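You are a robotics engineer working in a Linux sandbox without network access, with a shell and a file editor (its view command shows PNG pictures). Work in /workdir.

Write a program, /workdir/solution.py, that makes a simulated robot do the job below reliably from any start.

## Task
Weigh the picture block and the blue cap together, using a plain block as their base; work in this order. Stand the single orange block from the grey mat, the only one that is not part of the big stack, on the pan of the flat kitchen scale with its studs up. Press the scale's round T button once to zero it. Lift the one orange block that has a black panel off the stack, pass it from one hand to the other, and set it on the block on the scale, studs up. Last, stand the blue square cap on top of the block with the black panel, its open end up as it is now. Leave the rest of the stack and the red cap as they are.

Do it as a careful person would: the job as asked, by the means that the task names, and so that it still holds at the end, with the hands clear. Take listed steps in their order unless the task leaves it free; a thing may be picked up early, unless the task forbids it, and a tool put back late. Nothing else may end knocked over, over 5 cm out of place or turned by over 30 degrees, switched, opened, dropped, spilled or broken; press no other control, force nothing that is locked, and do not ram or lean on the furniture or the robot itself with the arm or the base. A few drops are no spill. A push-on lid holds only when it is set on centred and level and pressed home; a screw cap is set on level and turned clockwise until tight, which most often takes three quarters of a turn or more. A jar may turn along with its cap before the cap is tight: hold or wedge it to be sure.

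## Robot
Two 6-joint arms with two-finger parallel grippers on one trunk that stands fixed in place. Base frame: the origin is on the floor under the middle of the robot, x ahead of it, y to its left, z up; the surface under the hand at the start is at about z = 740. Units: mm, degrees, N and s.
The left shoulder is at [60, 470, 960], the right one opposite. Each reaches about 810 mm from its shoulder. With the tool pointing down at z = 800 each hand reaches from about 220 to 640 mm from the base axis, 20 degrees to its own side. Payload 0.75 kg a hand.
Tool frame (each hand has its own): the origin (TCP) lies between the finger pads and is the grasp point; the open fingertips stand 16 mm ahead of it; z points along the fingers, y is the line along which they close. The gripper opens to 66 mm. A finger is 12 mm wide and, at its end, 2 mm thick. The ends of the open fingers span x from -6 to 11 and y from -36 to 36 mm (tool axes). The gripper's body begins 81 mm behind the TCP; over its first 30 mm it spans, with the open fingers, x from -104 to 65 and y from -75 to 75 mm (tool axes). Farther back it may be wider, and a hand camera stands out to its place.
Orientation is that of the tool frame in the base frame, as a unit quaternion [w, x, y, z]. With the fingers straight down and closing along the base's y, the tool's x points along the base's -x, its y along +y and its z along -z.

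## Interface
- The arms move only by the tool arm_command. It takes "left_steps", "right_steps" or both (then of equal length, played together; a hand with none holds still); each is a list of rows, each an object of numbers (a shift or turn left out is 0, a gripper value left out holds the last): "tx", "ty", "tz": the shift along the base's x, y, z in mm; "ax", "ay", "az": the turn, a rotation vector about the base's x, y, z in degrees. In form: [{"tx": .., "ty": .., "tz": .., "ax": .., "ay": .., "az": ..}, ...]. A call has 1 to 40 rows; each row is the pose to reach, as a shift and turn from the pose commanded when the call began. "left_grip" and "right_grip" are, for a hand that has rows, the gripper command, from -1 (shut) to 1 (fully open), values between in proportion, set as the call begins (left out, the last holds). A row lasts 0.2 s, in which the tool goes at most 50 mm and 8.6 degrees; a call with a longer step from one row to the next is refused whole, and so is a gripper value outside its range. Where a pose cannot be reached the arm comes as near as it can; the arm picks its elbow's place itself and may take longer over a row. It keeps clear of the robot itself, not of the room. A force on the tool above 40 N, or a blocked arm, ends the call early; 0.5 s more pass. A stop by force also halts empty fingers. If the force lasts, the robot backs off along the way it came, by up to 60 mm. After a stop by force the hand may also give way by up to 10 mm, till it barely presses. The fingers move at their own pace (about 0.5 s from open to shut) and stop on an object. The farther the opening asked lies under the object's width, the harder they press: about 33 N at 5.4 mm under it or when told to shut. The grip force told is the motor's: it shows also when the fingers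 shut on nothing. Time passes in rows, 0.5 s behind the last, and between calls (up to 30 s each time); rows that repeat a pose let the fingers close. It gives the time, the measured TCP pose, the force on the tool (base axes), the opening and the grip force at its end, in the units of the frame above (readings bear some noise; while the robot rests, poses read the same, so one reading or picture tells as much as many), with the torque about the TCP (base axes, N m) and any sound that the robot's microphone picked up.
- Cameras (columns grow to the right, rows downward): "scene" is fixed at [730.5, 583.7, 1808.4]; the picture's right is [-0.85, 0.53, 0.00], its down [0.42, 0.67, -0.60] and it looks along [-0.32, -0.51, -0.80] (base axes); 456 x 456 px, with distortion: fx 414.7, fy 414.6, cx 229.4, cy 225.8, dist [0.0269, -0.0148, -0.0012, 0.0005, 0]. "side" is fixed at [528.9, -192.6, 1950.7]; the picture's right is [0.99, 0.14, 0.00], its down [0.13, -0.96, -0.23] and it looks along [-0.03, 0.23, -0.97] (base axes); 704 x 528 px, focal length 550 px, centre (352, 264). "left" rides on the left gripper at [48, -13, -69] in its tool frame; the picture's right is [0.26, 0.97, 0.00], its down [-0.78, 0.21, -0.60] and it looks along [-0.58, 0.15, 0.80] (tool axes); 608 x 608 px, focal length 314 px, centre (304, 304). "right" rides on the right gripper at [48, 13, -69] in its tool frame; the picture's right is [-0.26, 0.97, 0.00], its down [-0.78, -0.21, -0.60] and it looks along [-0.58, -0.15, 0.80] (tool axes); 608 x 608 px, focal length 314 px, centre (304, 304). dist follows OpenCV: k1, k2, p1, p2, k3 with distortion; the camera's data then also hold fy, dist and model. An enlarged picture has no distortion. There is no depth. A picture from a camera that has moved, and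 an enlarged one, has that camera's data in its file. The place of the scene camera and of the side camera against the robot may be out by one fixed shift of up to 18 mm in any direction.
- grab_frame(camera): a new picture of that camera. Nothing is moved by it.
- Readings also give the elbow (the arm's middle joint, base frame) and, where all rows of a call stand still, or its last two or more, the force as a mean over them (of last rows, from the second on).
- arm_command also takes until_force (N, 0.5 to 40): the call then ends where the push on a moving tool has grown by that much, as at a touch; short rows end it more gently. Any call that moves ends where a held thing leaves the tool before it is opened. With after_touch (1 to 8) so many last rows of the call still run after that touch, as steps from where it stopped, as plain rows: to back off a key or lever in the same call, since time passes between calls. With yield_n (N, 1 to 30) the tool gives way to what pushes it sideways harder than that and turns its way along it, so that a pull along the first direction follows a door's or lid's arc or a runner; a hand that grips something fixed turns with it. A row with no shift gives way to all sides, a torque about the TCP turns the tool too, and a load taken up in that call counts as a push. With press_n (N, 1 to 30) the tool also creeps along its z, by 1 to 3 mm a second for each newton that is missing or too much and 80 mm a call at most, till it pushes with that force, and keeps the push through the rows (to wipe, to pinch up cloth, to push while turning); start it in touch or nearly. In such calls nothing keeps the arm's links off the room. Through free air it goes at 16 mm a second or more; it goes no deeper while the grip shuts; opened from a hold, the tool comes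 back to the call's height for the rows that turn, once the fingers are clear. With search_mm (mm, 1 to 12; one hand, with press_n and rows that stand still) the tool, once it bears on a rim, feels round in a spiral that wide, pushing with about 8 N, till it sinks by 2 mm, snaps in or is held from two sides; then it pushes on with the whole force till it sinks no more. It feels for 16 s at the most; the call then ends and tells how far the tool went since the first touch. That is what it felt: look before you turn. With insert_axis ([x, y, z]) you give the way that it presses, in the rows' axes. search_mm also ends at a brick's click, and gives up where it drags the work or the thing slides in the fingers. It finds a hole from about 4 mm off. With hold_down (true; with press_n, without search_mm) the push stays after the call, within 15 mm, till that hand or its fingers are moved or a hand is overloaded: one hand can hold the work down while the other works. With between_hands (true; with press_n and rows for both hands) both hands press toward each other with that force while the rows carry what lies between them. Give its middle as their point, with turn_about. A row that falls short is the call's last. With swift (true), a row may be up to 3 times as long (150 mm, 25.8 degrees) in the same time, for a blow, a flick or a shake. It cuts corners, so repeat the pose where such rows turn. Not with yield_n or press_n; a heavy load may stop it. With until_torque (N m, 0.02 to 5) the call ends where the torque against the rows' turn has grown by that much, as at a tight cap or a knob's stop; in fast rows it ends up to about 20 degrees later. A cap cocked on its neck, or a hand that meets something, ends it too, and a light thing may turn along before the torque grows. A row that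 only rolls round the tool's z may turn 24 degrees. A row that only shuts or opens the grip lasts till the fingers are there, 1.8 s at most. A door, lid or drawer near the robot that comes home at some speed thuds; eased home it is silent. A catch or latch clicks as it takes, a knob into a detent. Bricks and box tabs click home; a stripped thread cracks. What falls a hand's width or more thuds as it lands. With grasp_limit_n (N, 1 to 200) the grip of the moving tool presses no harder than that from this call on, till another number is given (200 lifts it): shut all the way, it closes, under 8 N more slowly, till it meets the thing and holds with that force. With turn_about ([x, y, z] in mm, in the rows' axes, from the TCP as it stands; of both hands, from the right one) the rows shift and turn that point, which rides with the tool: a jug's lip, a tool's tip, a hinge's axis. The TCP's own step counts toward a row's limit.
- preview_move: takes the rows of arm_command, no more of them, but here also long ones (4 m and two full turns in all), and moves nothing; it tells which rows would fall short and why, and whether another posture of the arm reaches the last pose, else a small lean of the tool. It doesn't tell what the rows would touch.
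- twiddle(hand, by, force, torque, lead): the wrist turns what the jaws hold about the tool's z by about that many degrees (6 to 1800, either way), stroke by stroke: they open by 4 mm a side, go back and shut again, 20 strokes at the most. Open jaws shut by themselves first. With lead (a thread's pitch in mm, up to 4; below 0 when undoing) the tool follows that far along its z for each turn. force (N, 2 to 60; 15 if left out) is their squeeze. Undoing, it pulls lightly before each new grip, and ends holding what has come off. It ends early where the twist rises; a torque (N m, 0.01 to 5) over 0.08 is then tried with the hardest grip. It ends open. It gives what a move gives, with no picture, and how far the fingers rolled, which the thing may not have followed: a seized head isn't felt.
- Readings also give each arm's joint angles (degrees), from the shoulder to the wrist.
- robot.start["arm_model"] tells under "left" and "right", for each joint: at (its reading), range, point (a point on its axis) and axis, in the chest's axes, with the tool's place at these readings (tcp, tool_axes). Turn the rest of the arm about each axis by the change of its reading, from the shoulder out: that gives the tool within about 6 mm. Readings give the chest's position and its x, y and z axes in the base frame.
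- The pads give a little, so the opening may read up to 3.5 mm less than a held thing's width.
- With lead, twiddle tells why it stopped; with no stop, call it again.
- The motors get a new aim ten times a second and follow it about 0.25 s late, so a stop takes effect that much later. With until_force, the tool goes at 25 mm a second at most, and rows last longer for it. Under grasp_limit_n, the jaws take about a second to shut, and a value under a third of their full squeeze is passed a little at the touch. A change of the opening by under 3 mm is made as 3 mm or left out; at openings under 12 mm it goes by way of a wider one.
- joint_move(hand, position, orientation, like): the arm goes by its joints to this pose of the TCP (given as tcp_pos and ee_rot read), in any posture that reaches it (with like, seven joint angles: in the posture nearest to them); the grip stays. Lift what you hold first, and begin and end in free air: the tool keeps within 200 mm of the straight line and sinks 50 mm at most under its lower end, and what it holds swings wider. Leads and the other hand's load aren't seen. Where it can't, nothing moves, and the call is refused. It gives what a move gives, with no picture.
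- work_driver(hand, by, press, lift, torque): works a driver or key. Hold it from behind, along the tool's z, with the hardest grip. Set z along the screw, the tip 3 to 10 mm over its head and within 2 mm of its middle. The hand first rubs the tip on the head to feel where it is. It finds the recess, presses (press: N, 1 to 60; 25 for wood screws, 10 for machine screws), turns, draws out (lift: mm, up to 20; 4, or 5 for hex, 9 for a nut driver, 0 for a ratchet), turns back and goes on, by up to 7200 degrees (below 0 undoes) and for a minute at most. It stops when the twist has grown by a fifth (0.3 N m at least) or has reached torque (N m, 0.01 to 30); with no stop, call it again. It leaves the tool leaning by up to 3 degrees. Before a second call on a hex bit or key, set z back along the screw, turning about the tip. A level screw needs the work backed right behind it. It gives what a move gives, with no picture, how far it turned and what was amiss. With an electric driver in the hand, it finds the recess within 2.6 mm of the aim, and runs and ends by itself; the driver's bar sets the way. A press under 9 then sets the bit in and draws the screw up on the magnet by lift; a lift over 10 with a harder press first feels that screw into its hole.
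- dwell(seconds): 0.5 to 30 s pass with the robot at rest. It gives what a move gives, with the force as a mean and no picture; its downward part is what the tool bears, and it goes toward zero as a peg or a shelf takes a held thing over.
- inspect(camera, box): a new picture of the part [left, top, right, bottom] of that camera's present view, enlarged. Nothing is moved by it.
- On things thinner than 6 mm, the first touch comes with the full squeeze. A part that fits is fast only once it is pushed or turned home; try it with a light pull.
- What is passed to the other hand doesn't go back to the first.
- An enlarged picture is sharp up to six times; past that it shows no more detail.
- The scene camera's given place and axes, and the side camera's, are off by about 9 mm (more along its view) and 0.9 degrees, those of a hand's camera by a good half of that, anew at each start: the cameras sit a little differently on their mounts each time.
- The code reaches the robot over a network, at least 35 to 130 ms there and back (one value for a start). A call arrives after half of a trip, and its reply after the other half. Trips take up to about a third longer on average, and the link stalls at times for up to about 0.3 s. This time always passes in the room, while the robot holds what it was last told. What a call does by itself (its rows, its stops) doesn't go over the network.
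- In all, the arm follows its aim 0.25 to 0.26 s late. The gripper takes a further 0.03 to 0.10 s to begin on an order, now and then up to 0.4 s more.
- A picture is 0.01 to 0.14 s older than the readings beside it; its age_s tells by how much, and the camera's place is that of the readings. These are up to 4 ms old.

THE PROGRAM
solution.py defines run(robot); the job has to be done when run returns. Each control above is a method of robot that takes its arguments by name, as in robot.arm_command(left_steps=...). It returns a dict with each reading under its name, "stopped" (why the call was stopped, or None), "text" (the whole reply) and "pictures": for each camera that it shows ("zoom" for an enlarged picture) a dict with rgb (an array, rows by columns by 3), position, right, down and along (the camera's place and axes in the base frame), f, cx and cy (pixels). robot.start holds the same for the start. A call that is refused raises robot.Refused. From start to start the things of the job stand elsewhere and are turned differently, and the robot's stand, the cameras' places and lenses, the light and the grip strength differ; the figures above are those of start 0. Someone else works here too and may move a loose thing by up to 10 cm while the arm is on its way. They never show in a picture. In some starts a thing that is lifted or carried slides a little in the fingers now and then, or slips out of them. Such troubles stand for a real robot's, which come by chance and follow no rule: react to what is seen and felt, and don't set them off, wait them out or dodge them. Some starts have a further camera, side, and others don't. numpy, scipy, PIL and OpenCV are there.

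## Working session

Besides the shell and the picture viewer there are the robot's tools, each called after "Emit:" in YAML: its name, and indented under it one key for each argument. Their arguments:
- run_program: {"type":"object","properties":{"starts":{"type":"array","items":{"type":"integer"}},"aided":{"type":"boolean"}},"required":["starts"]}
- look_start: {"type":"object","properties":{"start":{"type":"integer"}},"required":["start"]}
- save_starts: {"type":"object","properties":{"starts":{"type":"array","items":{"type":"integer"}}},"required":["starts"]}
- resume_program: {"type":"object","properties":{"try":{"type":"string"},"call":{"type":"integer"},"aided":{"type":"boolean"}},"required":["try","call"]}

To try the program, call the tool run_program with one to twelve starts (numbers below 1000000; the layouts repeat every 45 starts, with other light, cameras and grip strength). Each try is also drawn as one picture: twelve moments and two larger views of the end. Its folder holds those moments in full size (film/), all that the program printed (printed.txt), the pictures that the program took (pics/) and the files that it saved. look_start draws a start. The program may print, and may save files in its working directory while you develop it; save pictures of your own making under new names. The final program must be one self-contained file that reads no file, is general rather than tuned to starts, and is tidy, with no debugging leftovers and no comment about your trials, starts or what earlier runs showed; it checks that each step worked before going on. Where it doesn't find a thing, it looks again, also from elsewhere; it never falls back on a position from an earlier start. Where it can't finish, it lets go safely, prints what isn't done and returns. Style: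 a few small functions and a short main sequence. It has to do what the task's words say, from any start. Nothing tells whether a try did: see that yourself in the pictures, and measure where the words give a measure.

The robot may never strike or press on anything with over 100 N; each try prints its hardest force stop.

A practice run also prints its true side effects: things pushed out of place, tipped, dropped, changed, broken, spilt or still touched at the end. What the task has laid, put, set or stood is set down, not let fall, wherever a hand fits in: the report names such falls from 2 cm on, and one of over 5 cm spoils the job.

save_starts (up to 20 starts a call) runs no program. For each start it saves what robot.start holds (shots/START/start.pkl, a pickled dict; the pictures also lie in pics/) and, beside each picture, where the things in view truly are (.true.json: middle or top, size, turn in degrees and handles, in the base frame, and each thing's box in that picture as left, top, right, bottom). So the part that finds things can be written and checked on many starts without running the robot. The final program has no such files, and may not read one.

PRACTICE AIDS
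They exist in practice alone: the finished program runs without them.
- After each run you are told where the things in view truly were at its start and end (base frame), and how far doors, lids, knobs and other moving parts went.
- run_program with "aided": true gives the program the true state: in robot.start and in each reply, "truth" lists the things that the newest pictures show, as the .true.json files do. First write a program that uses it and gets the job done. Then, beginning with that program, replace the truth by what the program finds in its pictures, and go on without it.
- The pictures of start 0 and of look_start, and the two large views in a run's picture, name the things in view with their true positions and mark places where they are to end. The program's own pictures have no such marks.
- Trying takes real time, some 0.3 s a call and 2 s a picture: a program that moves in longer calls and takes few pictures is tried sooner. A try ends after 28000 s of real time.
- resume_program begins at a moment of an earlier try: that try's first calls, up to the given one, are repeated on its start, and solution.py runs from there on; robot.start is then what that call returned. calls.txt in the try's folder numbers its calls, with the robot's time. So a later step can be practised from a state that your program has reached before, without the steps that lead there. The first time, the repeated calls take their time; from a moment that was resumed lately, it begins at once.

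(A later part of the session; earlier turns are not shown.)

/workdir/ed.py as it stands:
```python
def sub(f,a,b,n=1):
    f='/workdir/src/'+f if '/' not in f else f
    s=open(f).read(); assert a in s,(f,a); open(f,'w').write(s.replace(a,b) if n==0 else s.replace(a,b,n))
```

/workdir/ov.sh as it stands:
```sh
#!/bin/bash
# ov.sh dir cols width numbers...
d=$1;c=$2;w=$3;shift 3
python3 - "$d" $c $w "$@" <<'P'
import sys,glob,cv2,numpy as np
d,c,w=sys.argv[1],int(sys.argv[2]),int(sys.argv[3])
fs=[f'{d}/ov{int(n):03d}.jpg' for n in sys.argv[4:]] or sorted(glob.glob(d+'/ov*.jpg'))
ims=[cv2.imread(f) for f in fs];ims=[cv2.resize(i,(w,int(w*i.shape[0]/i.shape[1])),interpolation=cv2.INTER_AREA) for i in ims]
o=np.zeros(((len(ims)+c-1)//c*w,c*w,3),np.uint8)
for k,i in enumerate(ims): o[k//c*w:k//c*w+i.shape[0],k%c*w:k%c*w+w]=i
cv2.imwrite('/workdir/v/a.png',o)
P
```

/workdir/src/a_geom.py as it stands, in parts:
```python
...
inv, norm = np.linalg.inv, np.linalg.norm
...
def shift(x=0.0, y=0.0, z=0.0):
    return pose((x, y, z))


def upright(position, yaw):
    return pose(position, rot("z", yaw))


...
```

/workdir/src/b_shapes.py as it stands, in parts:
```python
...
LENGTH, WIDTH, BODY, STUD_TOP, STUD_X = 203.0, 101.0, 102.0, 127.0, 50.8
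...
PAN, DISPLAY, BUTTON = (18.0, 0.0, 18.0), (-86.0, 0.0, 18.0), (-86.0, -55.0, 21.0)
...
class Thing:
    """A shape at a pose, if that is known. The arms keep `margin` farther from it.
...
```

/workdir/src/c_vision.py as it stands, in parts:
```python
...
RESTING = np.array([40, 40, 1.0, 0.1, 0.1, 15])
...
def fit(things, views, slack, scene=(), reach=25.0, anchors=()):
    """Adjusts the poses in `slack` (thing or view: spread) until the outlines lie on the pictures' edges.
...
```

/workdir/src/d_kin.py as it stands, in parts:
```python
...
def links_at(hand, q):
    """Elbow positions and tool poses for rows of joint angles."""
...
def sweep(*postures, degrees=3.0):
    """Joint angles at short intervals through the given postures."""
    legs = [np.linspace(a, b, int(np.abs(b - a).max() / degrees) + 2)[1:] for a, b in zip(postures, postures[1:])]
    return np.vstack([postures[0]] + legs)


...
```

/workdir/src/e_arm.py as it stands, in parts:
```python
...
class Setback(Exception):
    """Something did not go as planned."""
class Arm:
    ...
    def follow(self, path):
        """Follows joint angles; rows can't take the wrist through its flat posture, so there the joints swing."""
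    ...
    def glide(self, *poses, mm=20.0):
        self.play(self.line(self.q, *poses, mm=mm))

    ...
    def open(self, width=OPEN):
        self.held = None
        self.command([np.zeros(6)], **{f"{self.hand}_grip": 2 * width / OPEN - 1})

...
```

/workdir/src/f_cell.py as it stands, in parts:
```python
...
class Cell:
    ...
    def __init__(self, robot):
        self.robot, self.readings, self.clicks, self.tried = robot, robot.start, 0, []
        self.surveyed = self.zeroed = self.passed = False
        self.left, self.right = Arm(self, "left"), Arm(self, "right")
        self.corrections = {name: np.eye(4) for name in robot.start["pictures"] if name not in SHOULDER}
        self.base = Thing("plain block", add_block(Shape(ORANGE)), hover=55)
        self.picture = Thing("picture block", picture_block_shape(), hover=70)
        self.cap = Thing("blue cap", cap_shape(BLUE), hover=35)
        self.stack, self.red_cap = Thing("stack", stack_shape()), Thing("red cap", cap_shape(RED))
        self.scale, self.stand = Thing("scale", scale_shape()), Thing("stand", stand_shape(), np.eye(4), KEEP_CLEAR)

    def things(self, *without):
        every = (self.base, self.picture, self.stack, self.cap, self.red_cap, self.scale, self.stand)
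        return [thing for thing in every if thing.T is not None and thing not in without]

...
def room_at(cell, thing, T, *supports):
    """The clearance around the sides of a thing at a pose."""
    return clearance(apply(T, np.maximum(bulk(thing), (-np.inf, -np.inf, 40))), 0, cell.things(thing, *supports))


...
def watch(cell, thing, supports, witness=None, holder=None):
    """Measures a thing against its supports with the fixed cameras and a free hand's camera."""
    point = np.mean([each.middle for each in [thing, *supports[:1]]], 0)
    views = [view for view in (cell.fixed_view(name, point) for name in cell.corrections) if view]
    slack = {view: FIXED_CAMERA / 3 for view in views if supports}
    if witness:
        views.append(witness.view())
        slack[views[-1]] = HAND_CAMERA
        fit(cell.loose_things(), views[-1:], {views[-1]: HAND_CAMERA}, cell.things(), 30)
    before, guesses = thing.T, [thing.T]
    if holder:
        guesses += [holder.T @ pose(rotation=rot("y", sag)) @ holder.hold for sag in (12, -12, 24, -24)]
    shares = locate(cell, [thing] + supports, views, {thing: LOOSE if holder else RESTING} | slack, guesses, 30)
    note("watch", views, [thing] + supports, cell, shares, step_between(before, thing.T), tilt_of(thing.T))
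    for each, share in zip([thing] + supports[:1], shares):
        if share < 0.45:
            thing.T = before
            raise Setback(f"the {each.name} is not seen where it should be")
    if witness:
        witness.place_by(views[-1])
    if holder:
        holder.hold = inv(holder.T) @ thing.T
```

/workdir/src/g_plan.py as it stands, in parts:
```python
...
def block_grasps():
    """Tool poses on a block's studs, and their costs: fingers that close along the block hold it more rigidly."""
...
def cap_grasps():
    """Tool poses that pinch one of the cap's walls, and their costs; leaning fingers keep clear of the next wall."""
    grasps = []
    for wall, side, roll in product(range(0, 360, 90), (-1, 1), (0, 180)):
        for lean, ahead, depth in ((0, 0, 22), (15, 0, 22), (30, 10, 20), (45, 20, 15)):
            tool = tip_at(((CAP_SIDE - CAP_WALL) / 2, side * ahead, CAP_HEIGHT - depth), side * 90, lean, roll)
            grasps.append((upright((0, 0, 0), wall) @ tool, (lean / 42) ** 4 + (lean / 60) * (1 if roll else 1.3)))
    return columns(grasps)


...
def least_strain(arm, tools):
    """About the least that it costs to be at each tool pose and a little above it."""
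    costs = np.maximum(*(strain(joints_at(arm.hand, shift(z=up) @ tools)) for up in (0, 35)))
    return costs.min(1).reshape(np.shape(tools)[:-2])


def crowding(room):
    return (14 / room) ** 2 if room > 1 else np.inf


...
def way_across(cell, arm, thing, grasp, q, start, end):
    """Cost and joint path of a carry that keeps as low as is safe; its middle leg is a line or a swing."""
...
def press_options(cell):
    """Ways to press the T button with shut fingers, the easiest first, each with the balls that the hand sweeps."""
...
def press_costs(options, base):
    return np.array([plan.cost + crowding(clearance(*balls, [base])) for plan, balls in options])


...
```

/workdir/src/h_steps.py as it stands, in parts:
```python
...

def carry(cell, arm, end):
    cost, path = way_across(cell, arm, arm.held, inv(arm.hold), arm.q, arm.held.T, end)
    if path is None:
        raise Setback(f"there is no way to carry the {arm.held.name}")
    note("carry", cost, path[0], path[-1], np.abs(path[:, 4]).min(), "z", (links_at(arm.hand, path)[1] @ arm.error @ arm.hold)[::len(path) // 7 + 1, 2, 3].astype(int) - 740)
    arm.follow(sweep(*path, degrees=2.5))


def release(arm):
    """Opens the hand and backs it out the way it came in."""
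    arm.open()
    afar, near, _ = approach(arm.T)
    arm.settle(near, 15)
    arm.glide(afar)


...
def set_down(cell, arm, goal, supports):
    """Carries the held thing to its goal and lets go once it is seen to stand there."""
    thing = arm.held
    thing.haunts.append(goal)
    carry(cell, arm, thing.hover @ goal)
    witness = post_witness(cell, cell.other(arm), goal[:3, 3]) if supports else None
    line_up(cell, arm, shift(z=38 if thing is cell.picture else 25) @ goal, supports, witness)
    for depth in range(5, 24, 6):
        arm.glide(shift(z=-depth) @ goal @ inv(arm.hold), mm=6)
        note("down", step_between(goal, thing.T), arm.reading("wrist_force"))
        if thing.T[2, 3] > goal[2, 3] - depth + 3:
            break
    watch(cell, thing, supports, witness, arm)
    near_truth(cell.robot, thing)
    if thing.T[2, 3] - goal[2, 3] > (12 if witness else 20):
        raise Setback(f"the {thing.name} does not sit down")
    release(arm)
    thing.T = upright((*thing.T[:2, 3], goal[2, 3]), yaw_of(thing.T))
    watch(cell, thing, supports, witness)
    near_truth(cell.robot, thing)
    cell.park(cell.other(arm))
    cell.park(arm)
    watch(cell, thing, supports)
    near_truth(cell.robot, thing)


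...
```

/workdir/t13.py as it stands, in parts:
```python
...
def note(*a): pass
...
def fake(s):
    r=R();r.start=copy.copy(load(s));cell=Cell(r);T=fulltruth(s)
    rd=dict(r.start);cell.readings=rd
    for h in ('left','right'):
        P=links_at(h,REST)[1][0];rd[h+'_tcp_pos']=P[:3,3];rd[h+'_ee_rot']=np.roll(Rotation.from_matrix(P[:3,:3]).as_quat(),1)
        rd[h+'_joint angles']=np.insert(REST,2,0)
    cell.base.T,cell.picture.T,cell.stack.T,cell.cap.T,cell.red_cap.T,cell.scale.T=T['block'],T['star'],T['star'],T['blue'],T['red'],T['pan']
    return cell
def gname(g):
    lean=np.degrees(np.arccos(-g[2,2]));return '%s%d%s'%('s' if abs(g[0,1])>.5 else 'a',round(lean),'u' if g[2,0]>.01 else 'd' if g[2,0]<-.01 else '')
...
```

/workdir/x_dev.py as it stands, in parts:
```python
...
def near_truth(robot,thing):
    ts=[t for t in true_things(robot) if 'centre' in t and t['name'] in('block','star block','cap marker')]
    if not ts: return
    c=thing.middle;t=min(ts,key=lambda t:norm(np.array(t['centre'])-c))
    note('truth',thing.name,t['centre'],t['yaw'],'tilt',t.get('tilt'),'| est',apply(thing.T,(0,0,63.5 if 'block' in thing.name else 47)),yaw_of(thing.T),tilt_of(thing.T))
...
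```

```bash
cd /workdir && grep -vE "locate|travel|recheck" runs/043_start13/log.txt | sed -n '/standing the blue cap/,$p' | cut -c1-200 | head -40; echo; grep -E "locate|recheck" runs/043_start13/log.txt | tail -12 | cut -c1-200; echo ------; grep -vE "travel" runs/043_start70/log.txt | cut -c1-220 | head -120
```

```text
247.0 STEP standing the blue cap on top
247.0 plan blue cap 5.63 left [ -76.    30.6   82.1 -130.6  -49.7  -82.3] [414.6 168.3 986.4] False
256.5 sight #55 blue cap 0.99 99 [ -4.9 -14.3   3.    0.3  -3.4  -2.9]
259.8 sight #56 blue cap 1.00 99 [-0.  -3.9 -1.2  1.3  0.3 -0.2]
266.8 gripped 7.10 25.30 [ 0.7  0.2 -0.6  0.2  0.2 -0.1] [ 1.  -0.3 -0.   0.1  0.2 -0.1]
269.0 carry 5.30 [ -68.2   43.2   72.7 -133.7  -43.1  -80.2] [ -30.6   -2.3   94.   -33.5   60.2 -128.7] 1.16 z [ 34  99 197 272 307 304 284]
283.2 witness 1.24 [  84.6    3.5  124.4 -126.6   52.6  -39.3]
288.1 watch #59 blue cap (0.88 0.89 0.73 0.78) [18.4  7.9 -8.5  4.2  1.4  1.3] 4.25
288.1 truth blue cap (423.00 185.00 1068.00) -74.00 tilt 4 | est [ 432.   176.3 1068.5] 14.82 4.25
290.7 watch #62 blue cap (0.94 0.89 0.73 0.83) [-0.8 -0.3 -1.6 -0.1 -0.1 -0.2] 0.10
290.7 truth blue cap (404.00 177.00 1056.00) -76.00 tilt 0 | est [ 413.4  168.  1056.7] 13.58 0.10
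293.2 down [ 1.1 -2.8  0.5 -1.  -0.2 -0. ] (5.50 -2.60 14.60)
293.2 watch #65 blue cap (0.92 0.89 0.74 0.77) [-1.2  1.3 -0.4  1.1  0.1 -0.3] 0.22
293.2 truth blue cap (405.00 175.00 1034.00) -76.00 tilt 0 | est [ 414.3  166.9 1033.6] 13.54 0.22
298.2 watch #68 blue cap (0.92 0.46 0.73 0.85) [10.1  6.7 -0.6  0.  -0.  -1.4] 0.01
298.2 truth blue cap (417.00 182.00 1034.00) -77.00 tilt 0 | est [ 424.6  173.6 1032.8] 12.09 0.01
307.8 watch #70 blue cap (0.92 0.26 0.74 0.95) [ 0.8 -0.5  0.8  0.  -0.  -0.2] 0.02
307.8 SETBACK the picture block is not seen where it should be ((block (409.00 179.00 821.00) 180.00 0) (star block (410.00 177.00 923.00) 180.00 0) (cap marker (417.00 182.00 1034.00) -77.00 0))
307.8 STEP standing the blue cap on top
307.8 plan blue cap 2.13 left [ -27.5   -1.7   71.5  -22.6   90.  -133.7] [414.6 168.3 986.4] False
312.8 sight #71 blue cap 1.00 99 [ 3.8  0.8 -9.3 -0.9 -2.8 -0.4]
315.9 sight #72 blue cap 1.00 99 [ 1.8 -6.7  3.5  1.   0.6 -0.6]
322.7 gripped 7.10 25.80 [ 1.1  0.1  0.1  0.2  0.2 -0.2] [ 1.6 -1.2 -1.5 -0.3  0.2 -0.2]
324.9 carry 0.56 [ -33.4    1.3   83.2  -21.9   76.  -135.3] [ -35.5   -0.3   85.2  -20.8   74.  -138.7] 74.05 z [280 280 280 281 281]
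326.5 witness 1.24 [  84.6    3.5  124.4 -126.6   52.6  -39.3]
331.3 watch #75 blue cap (0.91 0.44 0.73 0.86) [  3.  -10.2  -4.4  -7.7  -2.7  -0.2] 8.71
331.3 SETBACK the picture block is not seen where it should be ((block (409.00 179.00 821.00) 180.00 0) (star block (410.00 177.00 923.00) 180.00 0) (cap marker (409.00 172.00 1069.00) -76.00 7) (scal
339.3 STEP standing the blue cap on top
339.3 carry 0.59 [ -35.5    0.8   78.   -20.2   79.6 -140.8] [ -35.5   -0.3   85.2  -20.8   74.  -138.7] 74.05 z [311 311 311 296 281 281]
341.9 witness 1.24 [  84.6    3.5  124.4 -126.6   52.6  -39.3]
346.9 watch #78 blue cap (0.92 0.44 0.72 0.86) [  2.4 -10.3  -4.9  -8.   -2.1  -0.1] 8.92
346.9 SETBACK the picture block is not seen where it should be ((block (409.00 179.00 821.00) 180.00 0) (star block (410.00 177.00 923.00) 180.00 0) (cap marker (406.00 171.00 1069.00) -77.00 8) (scal
346.9 CRASH Traceback (most recent call last):
  File "solution.py", line 1541, in run
    undone[0].work(cell)
    ~~~~~~~~~~~~~~^^^^^^
  File "solution.py", line 1503, in stand_cap
    move(cell, [cell.left, cell.right], cell.cap, cap_grasps(), cap_goals(cell), supports)
    ~~~~^^^^^^^^^^^^^^^^^^^^^^^^^^^^^^^^^^^^^^^^^^^^^^^^^^^^^^^^^^^^^^^^^^^^^^^^^^^^^^^^^^
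  File "solution.py", line 1398, in move

312.8 locate blue cap (1.00)
315.9 locate blue cap (1.00)
331.3 locate blue cap (0.91)
339.3 locate plain block (0.94)
339.3 recheck plain block [-0.9 -0.1  0.2  0.   0.   0.2]
339.3 locate picture block (0.88)
339.3 recheck picture block [ 3.3  0.6  0.2 -0.  -0.   0.7]
339.3 locate red cap (0.98)
339.3 recheck red cap [-0.5  0.   0.   0.   0.  -0.6]
339.3 locate scale (0.94)
339.3 recheck scale [-0.   0.6  0.  -0.   0.   0.3]
346.9 locate blue cap (0.92)
------
 24.5 map #4 plain block ((0.99 470) (0.98 562) (0.99 324) (0.87 324) (0.83 467)) ([ 616.7 -174.8  740.5] [738.5 388.  898.8] [252.7  88.8 739.8] [385.  490.1 739.3] [375.5 269.6 740.5])
 24.5 STEP standing the plain block on the scale
 24.5 plan plain block 5.63 right [ 17.5  30.2  65.1  14.9  58.2 -30.9] [400.   0. 740.] True
 42.1 locate plain block (1.00)
 42.1 sight #5 plain block 1.00 99 [-2.5  1.8 -1.3 -2.   1.7  0.2]
 45.9 locate plain block (1.00)
 45.9 sight #6 plain block 1.00 99 [ 1.4  1.6  0.  -0.1  0.3  0.5]
 53.0 gripped 51.10 30.90 [-0.1 -0.2 -0.6 -0.3  0.1  0. ] [-0.1 -0.5 -0.6 -0.6  0.2  0.1]
 55.3 lost plain block [ 614.4 -175.2  772.9] 0.00 51.10 stopped in row 6 (right hand): the held thing left the tool; the commanded pose is now the measured one
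 55.3 SETBACK the plain block slipped out of the right hand ((block (617.00 -179.00 803.00) -136.00 0) (star block (744.00 383.00 962.00) -93.00 0) (cap marker (257.00 87.00 787.00) -178.00 0))
 64.1 locate plain block (1.00)
 64.1 recheck plain block [-1.8 -2.1  0.2 -0.  -0.   0.7]
 64.1 locate picture block (0.99)
 64.1 recheck picture block [ 0.1 -0.   0.   0.   0.  -0.2]
 64.1 locate blue cap (0.98)
 64.1 recheck blue cap [-0.6  0.2 -0.3 -0.  -0.   0.4]
 64.1 locate red cap (0.98)
 64.1 recheck red cap [ 0.1  0.2 -0.1 -0.   0.   0.9]
 64.1 locate scale (0.89)
 64.1 recheck scale [ 0.1 -0.3 -0.1  0.   0.  -0.1]
 64.1 STEP standing the plain block on the scale
 64.1 plan plain block 5.75 right [   9.6   19.7  108.2  -84.4  -29.  -115. ] [400.  40. 740.] True
 85.6 locate plain block (0.93 0.93 0.94 0.93 0.93 0.93 0.94)
 85.6 sight #7 plain block 0.93 99 [ 1.3  6.7 -7.  -1.7 -0.6 -1.4]
 89.2 locate plain block (0.93 0.92 0.93 0.93 0.93 0.93 0.93)
 89.2 sight #8 plain block 0.93 99 [ 2.3  2.6  1.6 -0.8  0.3 -0.4]
 97.4 gripped 52.60 30.80 [-0.2  0.3 -0.5  0.2  0.2  0.3] [ 0.2 -0.2 -0.6  0.2  0.3  0.3]
100.9 carry 1.99 [  14.2   34.1   88.7  -90.5  -28.2 -103.5] [ 72.5  34.3  88.5 -74.4  58.6 -64.2] 0.91 z [ 54 103 108 109 107 102]
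114.7 locate plain block (1.00)
114.7 watch #10 plain block (1.00) [ 6.3  7.  16.8  0.9 -5.6  0.8] 4.59
114.7 truth plain block (401.00 40.00 856.00) -180.00 tilt 4 | est [397.3  42.8 856.7] 90.35 4.59
116.8 locate plain block (1.00)
116.8 watch #12 plain block (1.00) [-0.2 -0.7 -0.7 -0.2  0.2 -0.2] 0.36
116.8 truth plain block (404.00 37.00 827.00) 180.00 tilt 1 | est [400.   39.4 827.2] 89.78 0.36
118.6 down [ 0.4  0.  -0.   0.1 -0.1  0.2] (1.20 3.70 5.70)
118.6 locate plain block (1.00)
118.6 watch #14 plain block (1.00) [ 0.4 -0.2  0.8 -0.2 -0.1  0.2] 0.15
118.6 truth plain block (404.00 37.00 804.00) -180.00 tilt 0 | est [400.6  40.  804.2] 90.48 0.15
122.7 locate plain block (1.00)
122.7 watch #16 plain block (1.00) [-0.1  0.2  0.5 -0.  -0.   0. ] 0.01
122.7 truth plain block (404.00 37.00 803.00) -180.00 tilt 0 | est [400.6  40.1 804. ] 90.53 0.01
126.2 locate plain block (1.00)
126.2 watch #18 plain block (1.00) [ 0.   0.   0.1 -0.   0.   0. ] 0.01
126.2 truth plain block (404.00 37.00 803.00) -180.00 tilt 0 | est [400.7  40.1 804.1] 90.53 0.01
126.2 plan plain block 1.21 left [-55.4  20.8  74.3  12.7  76.7 -58. ] [403.5 269.7 758.5] False
129.9 locate plain block (0.82 0.83 0.82 0.82 0.82 0.81 0.82)
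129.9 sight #19 plain block 0.82 99 [-7.4  0.   4.  -2.6  1.2  1.5]
133.5 locate plain block (0.76 0.74 0.76 0.76 0.74 0.71 0.69)
133.5 sight #20 plain block 0.76 99 [ 1.3  2.4  0.2 -0.4 -0.2  0.1]
141.8 gripped 51.50 30.90 [-0.7 -0.2 -0.6  0.4 -0.1  0.1] [-1.1 -0.7 -0.1  0.5 -0.1  0.1]
145.3 carry 0.63 [-53.4  29.3  76.3  16.   68.  -57.3] [-25.4   2.5 112.6   6.   49.3  -6.9] 49.30 z [55 55 59 64 68 73]
151.7 witness 2.54 [ 54.8  31.5 107.  146.7  37.4  22.1]
157.0 locate plain block (0.97)
157.0 watch #23 plain block (0.97 0.91) [ 6.7 -2.7  2.  -1.8 -3.1  0.7] 4.35
157.0 truth plain block (411.00 260.00 890.00) 160.00 tilt 4 | est [406.3 265.4 889.7] 70.71 4.35
162.1 locate plain block (0.91)
162.1 watch #26 plain block (0.91 0.89) [-1.2 -0.5 -0.7  0.3  0.5  0.4] 0.90
162.1 truth plain block (406.00 265.00 846.00) 160.00 tilt 1 | est [401.5 269.3 846.1] 70.45 0.90
166.7 locate plain block (0.92)
166.7 watch #29 plain block (0.92 0.89) [ 1.1 -0.2  0.1 -0.1 -0.3 -0.1] 0.10
166.7 truth plain block (408.00 267.00 847.00) 159.00 tilt 0 | est [403.2 270.9 847.4] 69.95 0.10
169.1 down [ 3.5 -3.1 -0.5 -0.5 -1.  -0.1] (1.40 1.50 13.10)
169.1 locate plain block (0.91)
169.1 watch #32 plain block (0.91 0.94) [-1.8  0.4 -0.4  0.2  0.9  0.2] 0.29
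169.1 truth plain block (410.00 264.00 821.00) 160.00 tilt 0 | est [405.1 267.3 821. ] 70.33 0.29
173.4 locate plain block (0.93)
173.4 watch #35 plain block (0.93 0.95) [-0.8  0.5 -0.7 -0.   0.   0.2] 0.02
173.4 truth plain block (409.00 264.00 821.00) 160.00 tilt 0 | est [404.4 267.6 821.3] 70.50 0.02
180.9 locate plain block (0.90)
180.9 watch #37 plain block (0.90 0.92) [ 0.5 -0.1  0.  -0.   0.  -0.1] 0.04
180.9 truth plain block (409.00 264.00 821.00) 160.00 tilt 0 | est [404.9 267.5 821.4] 70.45 0.04
180.9 locate plain block (0.90)
180.9 recheck plain block [-0.2 -0.2  0.2 -0.   0.   0.2]
180.9 locate picture block (0.99)
180.9 recheck picture block [ 0.1 -0.   0.1  0.   0.  -0.2]
180.9 locate blue cap (0.98)
180.9 recheck blue cap [-0.6  0.2 -0.3 -0.  -0.   0.5]
180.9 locate red cap (0.91)
180.9 recheck red cap [ 0.3 -0.  -0.1 -0.   0.   1.1]
180.9 locate scale (0.77)
180.9 recheck scale [ 0.1 -0.7 -0.5  0.   0.   0. ]
180.9 STEP zeroing the scale
180.9 plan 4.34 [-51.5   1.7 117.6   4.7  57.7 -24. ]
186.7 locate scale (0.78 0.78 0.78 0.78 0.78 0.78 0.78)
186.7 sight #38 scale 0.78 99 [-5.3 -6.8 -1.5 -1.5  1.3  2.6]
190.4 locate scale (0.75 0.75 0.75 0.75 0.33 0.75 0.75 0.75 0.75 0.75 0.75 0.75 0.75 0.75)
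190.4 sight #39 scale 0.75 99 [2.  1.7 0.3 0.3 0.1 1.1]
200.4 press [ 0.3 -0.1  9.  -0.1 -0.1 -0.1] (2.20 -3.00 6.50) False
201.2 press [ 0.5  0.5  5.2 -0.1 -0.1 -0.1] (2.10 -4.00 6.20) False
202.0 press [ 0.4  1.1  3.  -0.1 -0.1 -0.1] (1.90 -3.70 5.80) False
202.8 press [ 0.4  1.1 -0.  -0.1 -0.1  0.1] (2.20 -2.70 5.60) False
203.5 press [ 0.4  1.1 -2.9 -0.1 -0.1  0.1] (2.40 -2.10 7.10) False
204.3 press [ 0.4  1.2 -5.7 -0.  -0.1  0. ] (-2.10 1.50 10.60) True
207.4 locate scale (0.82 0.82 0.82 0.82 0.81 0.82 0.82)
207.4 sight #40 scale 0.82 99 [-1.5 -3.4 -0.5  0.1 -0.  -0.9]
210.7 locate plain block (0.91)
210.7 recheck plain block [-0.1 -0.1  0.3 -0.   0.   0.3]
210.7 locate picture block (0.99)
210.7 recheck picture block [ 0.1 -0.   0.   0.   0.  -0.2]
210.7 locate blue cap (0.98)
210.7 recheck blue cap [-0.6  0.3 -0.3 -0.  -0.   0.4]
210.7 locate red cap (0.92)
210.7 recheck red cap [ 0.3 -0.  -0.1 -0.   0.   1.1]
210.7 locate scale (0.85)
210.7 recheck scale [-0.  -0.6 -0.5  0.   0.  -0.1]
210.7 STEP passing the picture block on to the plain block
210.7 plan picture block 13.56 left [-10.7   3.9  92.6  14.3  29.5 162.7] [ 470. -110.  805.] False
216.6 locate picture block (0.99)
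216.6 sight #41 picture block 0.99 99 [-7.9 13.9  0.6 -3.4 -0.9  1.5]
221.5 locate picture block (0.81 0.48 0.92 0.37 0.81 0.79 0.59)
221.5 sight #42 picture block 0.92 99 [-1.9  2.8 -0.6 -0.3 -0.2  0.2]
230.2 gripped 51.80 31.10 [-0.3  0.3  0.3  0.1  0.1 -0. ] [ 0.2  0.7  0.2  0.1  0.2 -0.2]
234.3 carry 3.30 [-16.   25.   64.7  19.5  38.1 160.9] [-48.1  38.8  74.2 126.8 -25.9  71. ] 0.65 z [237 207 100 130 134 110  64]
248.0 locate picture block (0.96)
248.0 watch #44 picture block (0.96) [-18.8  15.5  -5.9   8.7   1.7  -0.4] 10.25
248.0 truth picture block (453.00 -103.00 844.00) -166.00 tilt 11 | est [ 449.1 -100.4  844.4] -75.56 10.25
252.8 locate picture block (0.97)
252.8 watch #46 picture block (0.97) [2.5 6.5 1.  3.7 0.5 0.5] 3.33
252.8 truth picture block (476.00 -112.00 870.00) -165.00 tilt 4 | est [ 472.4 -109.3  870.3] -74.42 3.33
252.8 plan picture block 7.91 right [ 2.3 38.3 76.1 69.4 94.5 62.2] [404.9 267.5 859.9] False
```

```bash
cd /workdir && grep -vE "locate|recheck" runs/043_start70/log.txt | sed -n '/plan picture block 7.91/,$p' | cut -c1-330 | head -32; ./ov.sh runs/043_start13 3 520 63 64 65 66 67 68 69 70 75
```

```text
252.8 plan picture block 7.91 right [ 2.3 38.3 76.1 69.4 94.5 62.2] [404.9 267.5 859.9] False
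252.8 travel right (35 35 35 35) 35
256.5 sight #47 picture block 1.00 99 [ 0.3 10.2 -4.3 -2.2  3.   2.7]
259.8 sight #48 picture block 0.97 99 [-3.9  0.4  1.1 -0.2 -1.3  0.5]
266.2 gripped 51.80 31.00 [ 1.2 -0.9  0.1 -0.1  0.1 -0. ] [ 1.8 -1.   0.1 -0.2 -0.1  0. ]
269.7 travel left (35 35 35 35) 35
274.8 carry 0.39 [12.4 41.2 83.8 78.  80.4 53. ] [ 24.9  15.1 129.3 134.3  43.4  23.6] 43.37 z [67 66 67 68 69 70]
282.9 watch #50 picture block (0.95) [ 2.2  6.8 10.4  1.5 -3.6 -0.3] 3.68
282.9 truth picture block (476.00 -119.00 882.00) 150.00 tilt 3 | est [ 471.9 -116.6  882.8] -120.00 3.68
287.4 watch #52 picture block (0.95) [-0.9 -0.9 -0.3 -0.3  0.6  0.1] 0.61
287.4 truth picture block (477.00 -121.00 843.00) 150.00 tilt 1 | est [ 473.5 -119.7  843.4] -119.52 0.61
289.3 watch #54 picture block (0.94) [-0.5  0.1  0.4 -0.   0.1 -0. ] 0.35
289.3 truth picture block (479.00 -121.00 842.00) 150.00 tilt 1 | est [ 475.2 -119.3  842.9] -120.13 0.35
291.8 down [ 1.1  0.1 -0.   0.4 -0.5 -0.1] (-12.60 -6.30 8.70)
291.8 watch #56 picture block (0.96) [ 0.4  0.5  1.4  0.2  0.2 -0.2] 0.63
291.8 truth picture block (480.00 -122.00 804.00) 150.00 tilt 0 | est [ 476.2 -120.   804.8] -120.35 0.63
295.9 watch #58 picture block (0.97) [-0.3  0.3  0.4 -0.  -0.   0. ] 0.03
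295.9 truth picture block (479.00 -121.00 803.00) 150.00 tilt 0 | est [ 476.1 -119.1  803.9] -120.30 0.03
295.9 travel right (35 35 35 35) 35
301.1 watch #60 picture block (0.98) [ 0.1  0.   0.1 -0.  -0.   0. ] 0.06
301.1 truth picture block (479.00 -121.00 803.00) 150.00 tilt 0 | est [ 476.2 -119.   804.1] -120.27 0.06
301.1 plan picture block 7.90 right [ 12.4   7.9 142.6 119.2  52.3  27.2] [404.9 267.5 859.9] False
301.1 travel right (35 35 35 35) 35
309.4 sight #61 picture block 0.84 99 [-2.5  8.9 -2.   2.6  0.8  2.5]
312.6 sight #62 picture block 0.96 99 [-1.6  0.5  2.1 -0.4 -1.2  0.3]
317.6 gripped 51.50 31.20 [ 0.8 -0.1 -0.4  0.   0.4  0.2] [ 2.1 -0.1 -0.   0.   0.4  0.2]
320.5 carry 4.48 [ 24.5  15.5 126.8 127.5  39.1  31. ] [ 62.2  48.9  40.3  12.6  23.7 165.8] 10.58 z [ 69 129 189 189 189 189 189]
336.4 witness 1.36 [ 46.9  25.3 125.  -61.6 105.2 -25.8]
336.4 travel left (35 35 35 35) 35
339.4 watch #65 picture block (0.76 0.15 0.62) [ -0.4 -37.6 -28.1 -13.2   2.2  -2.7] 13.64
339.4 SETBACK the plain block is not seen where it should be ((block (376.00 286.00 826.00) 161.00 6) (star block (429.00 240.00 954.00) 158.00 13) (cap marker (257.00 87.00 787.00) -178.00 0) (cap marker (390.00 487.00 787.00) -90.00 0) (scale (380.00 267.00 749.00) -90.00 0) (block (747.00 486.00 962.00) -93.00 0) (block (752.
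340.9 travel left (35 35 35 35) 35
```

View /workdir/v/a.png

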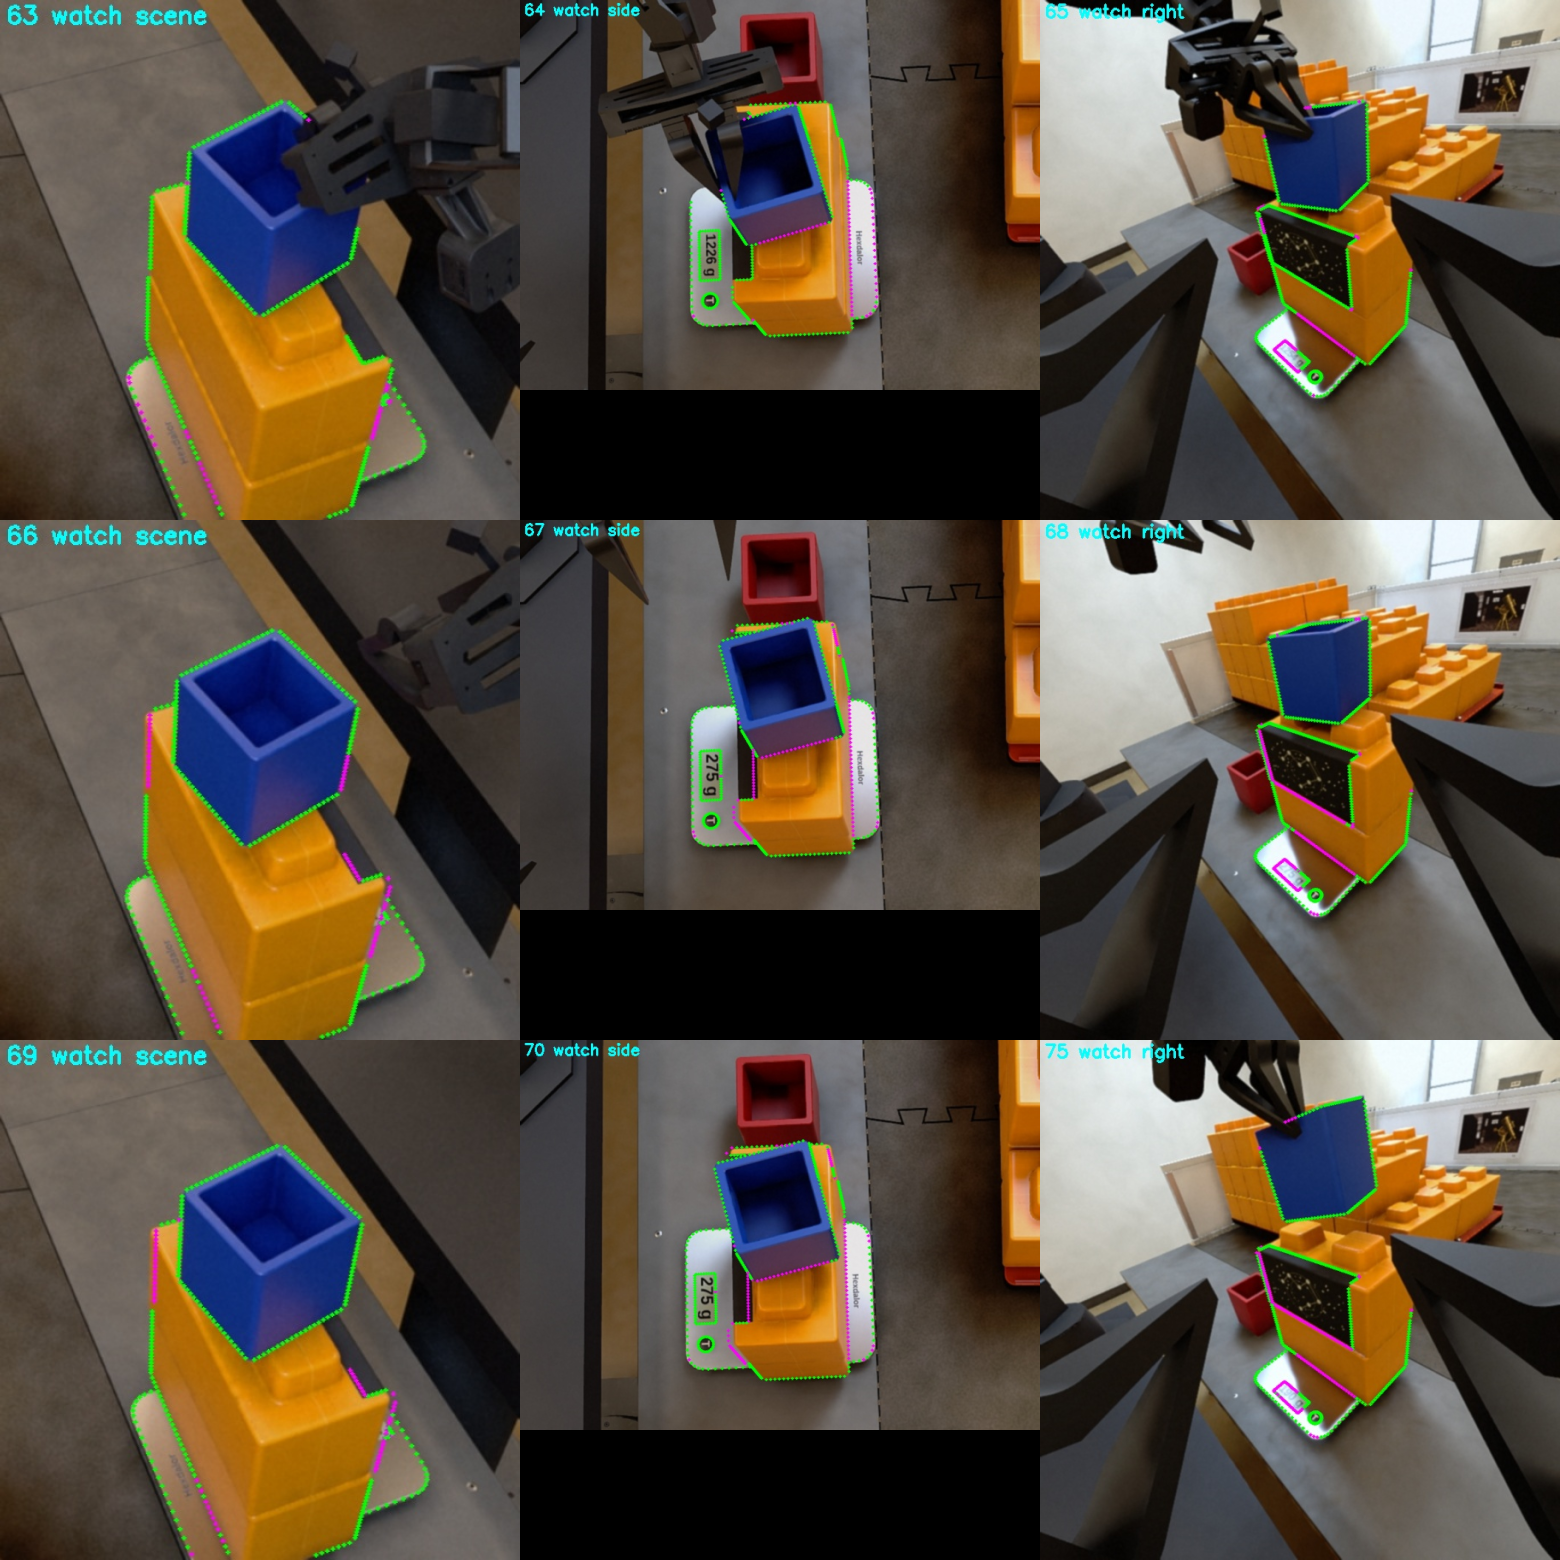

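```bash
cd /workdir && ./ov.sh runs/043_start70 3 520 61 62 63 64 65 60; awk '$2>316 && $2<341' runs/043_start70/calls.txt; ls runs/043_start70/film
```

```text
277 316.1 s arm_command
278 317.6 s arm_command
279 319.6 s arm_command
280 320.5 s arm_command
281 329.2 s arm_command
282 336.4 s arm_command
283 337.9 s joint_move
284 339.4 s joint_move
285 339.5 s inspect
286 339.6 s inspect
287 339.7 s grab_frame
288 340.1 s grab_frame
289 340.9 s arm_command
00_0s.png
01_21s.png
02_52s.png
03_82s.png
04_105s.png
05_128s.png
06_161s.png
07_181s.png
08_223s.png
09_286s.png
10_336s.png
11_352s.png
```

View /workdir/v/a.png

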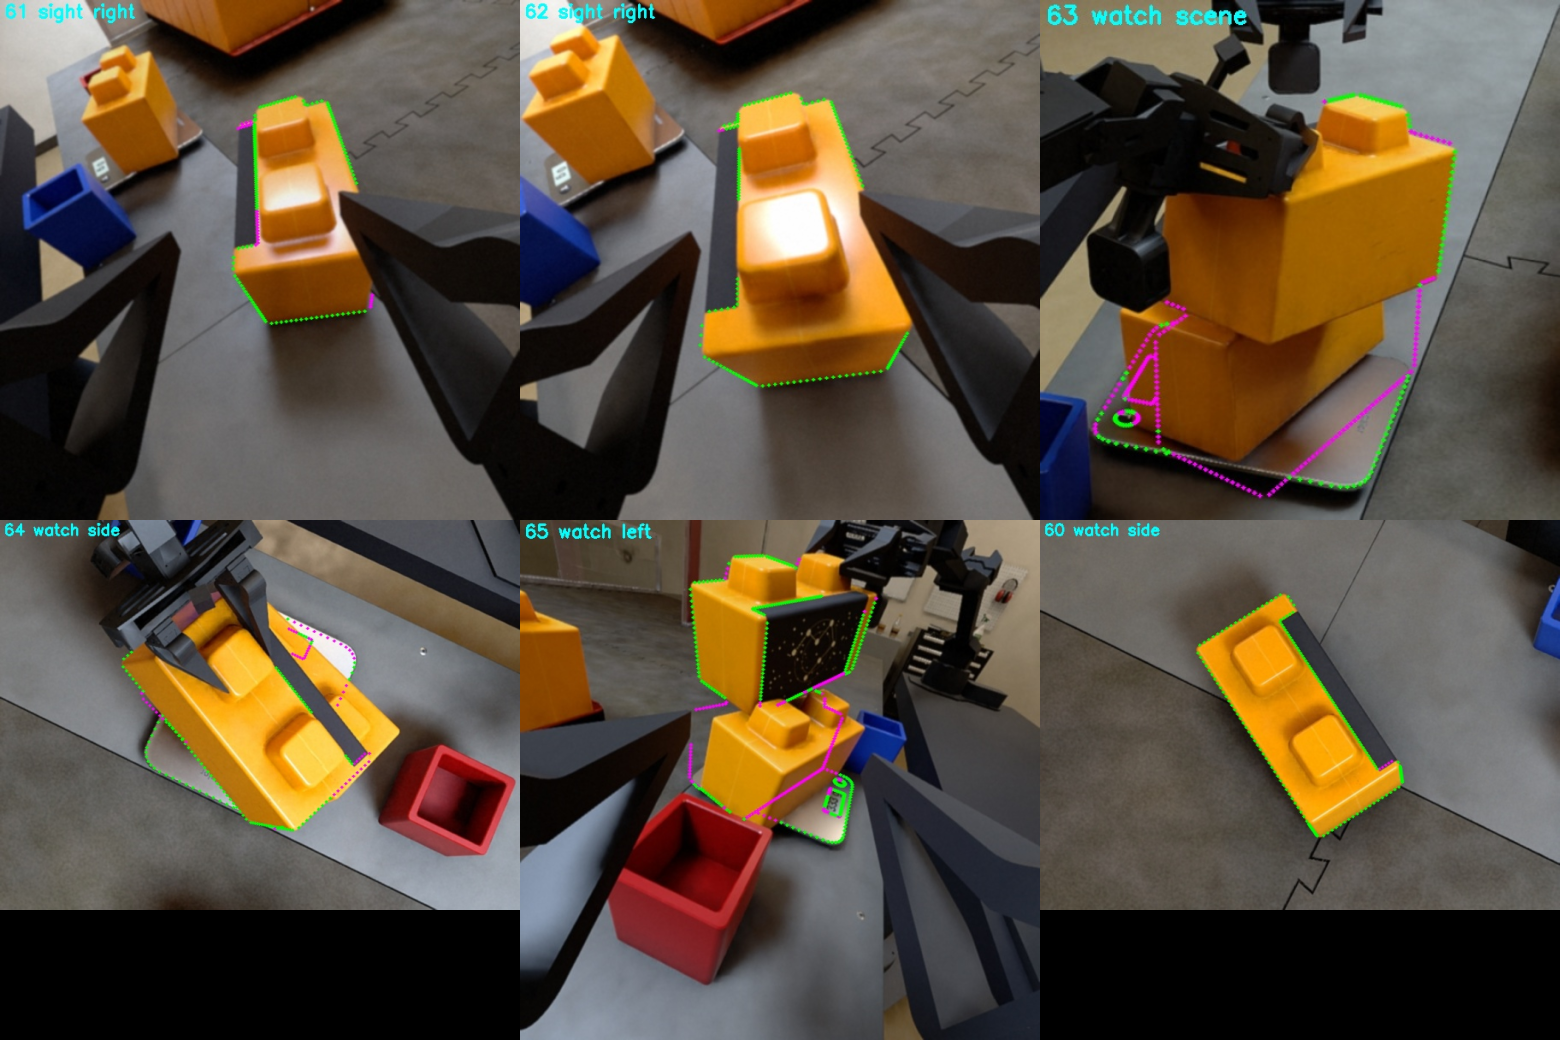

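```bash
cd /workdir && cat > t17.py <<'E'
from t13 import *
c=fake(int(sys.argv[1]))
(grasps, grasp_costs), options = block_grasps(), press_options(c);rows=[]
for x, y, yaw in product((0, 10, 18), (-26, -13, 0, 13), range(70, 131, 10)):
    T = c.scale.T @ upright(np.add(PAN, (x, y, 0)), yaw)
    a=(x / 20) ** 2 + (y / 15) ** 2 + ((yaw - 90) / 40) ** 2
    b=crowding(room_at(c, c.base, T, c.scale));p=press_costs(options, Thing("block", c.base.shape, T)).min(initial=50)
    rr=grasp_costs + least_strain(c.right, T @ shift(z=STUD_TOP) @ grasps);r=rr.min()
    r2=(grasp_costs + least_strain(c.right, T @ shift(z=BODY+70) @ grasps)).min()
    rows.append((a+b+p+r,x,y,yaw,a,b,p,r,r2,gname(grasps[rr.argmin()])))
for r in sorted(rows)[:25]: print(*['%5.1f'%x for x in r[:-1]],r[-1])
E
python3 t17.py 25
```

```text
  8.7  10.0   0.0  70.0   0.5   0.1   3.4   4.7  23.7 a70u
  8.9  18.0   0.0  70.0   1.1   0.1   2.0   5.8 1429.8 a70u
  9.2  18.0 -26.0  80.0   3.9   0.1   1.6   3.5   6.9 a70u
  9.6  18.0 -13.0  80.0   1.6   0.1   2.0   5.8 1024000066.8 a70u
  9.9  18.0 -13.0  70.0   1.8   0.1   4.3   3.6   6.5 a70u
 12.0  10.0 -26.0  80.0   3.3   0.1   5.4   3.2   4.9 a70u
 14.4   0.0   0.0  80.0   0.1   0.1   7.6   6.6 1088000000.0 a70u
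 14.7  10.0 -13.0  70.0   1.3   0.1   9.7   3.7   5.1 a70u
 17.0  10.0   0.0  80.0   0.3   0.1   2.9  13.7 1088000000.0 a70u
 17.4  10.0 -13.0  80.0   1.1   0.1  11.8   4.5  22.2 a70u
 18.2  10.0 -26.0  90.0   3.3   0.1   2.6  12.2 1088000000.0 a70u
 19.4  18.0 -26.0  70.0   4.1   0.1  11.7   3.5   3.7 a70u
 26.9  10.0  13.0  70.0   1.3   0.1   9.2  16.3 1088000000.0 a70u
 31.5   0.0 -13.0  80.0   0.8   0.1  26.9   3.7   7.9 a70u
 33.0   0.0 -26.0  80.0   3.1   0.1  26.9   2.9   3.9 a70u
 34.3  10.0 -26.0  70.0   3.5   0.1  26.9   3.8   3.4 a70u
 35.9   0.0 -26.0  90.0   3.0   0.1  26.9   5.9 1024000321.0 a70u
 45.0   0.0 -26.0  70.0   3.3   0.2  37.2   4.4   3.2 a70u
 54.5   0.0   0.0  70.0   0.2   0.1  50.0   4.1   9.6 a70u
 55.0   0.0 -13.0  70.0   1.0   0.1  50.0   3.9   4.3 a70u
 59.3   0.0  13.0  70.0   1.0   0.1  50.0   8.1 1088000000.0 a70u
 90.0  18.0   0.0  80.0   0.9   0.1   2.4  86.7 1088000000.0 a70u
 95.8  18.0 -26.0  90.0   3.8   0.1   1.3  90.6 1088000000.0 a70u
103.2   0.0 -13.0  90.0   0.8   0.1  26.9  75.4 1088000000.0 a70u
105.9  18.0  13.0  70.0   1.8   0.1   2.3 101.6 1088000000.0 a70u
```

```bash
cd /workdir && python3 - <<'E'
from ed import sub
s=open('src/h_steps.py').read()
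a=s.index('def carry(cell');b=s.index('def release(')
s=s[:a]+'''def carry_path(cell, arm, end):
    cost, path = way_across(cell, arm, arm.held, inv(arm.hold), arm.q, arm.held.T, end)
    if path is None:
        raise Setback(f"there is no way to carry the {arm.held.name}")
    note("carry", cost, path[0], path[-1], np.abs(path[:, 4]).min(), "z", (links_at(arm.hand, path)[1] @ arm.error @ arm.hold)[::len(path) // 7 + 1, 2, 3].astype(int) - 740)
    return sweep(*path, degrees=2.5)


def carry(cell, arm, end):
    """Carries the held thing to a pose; a block's length short of it, a look shows how the thing hangs by now."""
    path = carry_path(cell, arm, end)
    places = (links_at(arm.hand, path)[1] @ arm.error @ arm.hold)[:, :2, 3]
    halts = np.flatnonzero((norm(places - end[:2, 3], axis=1) > LENGTH + 35) & (np.abs(path[:, 4]) > 20))
    arm.follow(path[:halts.max(initial=0) + 1])
    with suppress(Setback):
        watch(cell, arm.held, [], None, arm)
        near_truth(cell.robot, arm.held)
    arm.follow(carry_path(cell, arm, end))


'''+s[b:]
open('src/h_steps.py','w').write(s)
sub('h_steps.py','''does not sit down")
    release(arm)''','''does not sit down")
    arm.glide(shift(z=3) @ arm.T)
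    release(arm)''')
sub('f_cell.py','''    note("watch", views''','''    if supports and shares[1] < 0.7:
        shares[1] = fit(supports[:1], views, {supports[0]: RESTING / 8}, cell.things(), 6)[0][0]
        note("refit", supports[0], shares[1], supports[0].T[:3, 3])
    note("watch", views''')
sub('f_cell.py','hover=35','hover=45')
sub('g_plan.py','((0, 0, 22), (15, 0, 22), (30, 10, 20), (45, 20, 15))','((0, 0, 22), (15, 4, 22), (30, 14, 20), (45, 23, 15))')
sub('g_plan.py','T @ shift(z=STUD_TOP) @ grasps','cell.picture.hover @ T @ shift(z=BODY) @ grasps')
E
./mk.sh x_dev.py; python3 t13.py 25 26 & python3 t13.py 13 14; wait
```

```text
25 base 5.6 r s30d via [400.   0.] -90 1.5 l s15d [ 18 -26] 79 (14s) | press 2.8 l a5u | pass 11.8 l a55u z[158 228 103 109 124 107  64] [ 470 -110  805] -75 5.8 r a70u (1s) | cap 2.5 l s15u (8s)
13 base 7.1 r a70d [10  0] 89 (50s) | press 2.1 l s15 | pass 9.8 l a70u z[159 228 209 181 144 101  64] [ 470 -190  805] -75 3.5 r a70u (6s) | cap 5.5 l s45u (4s)
```

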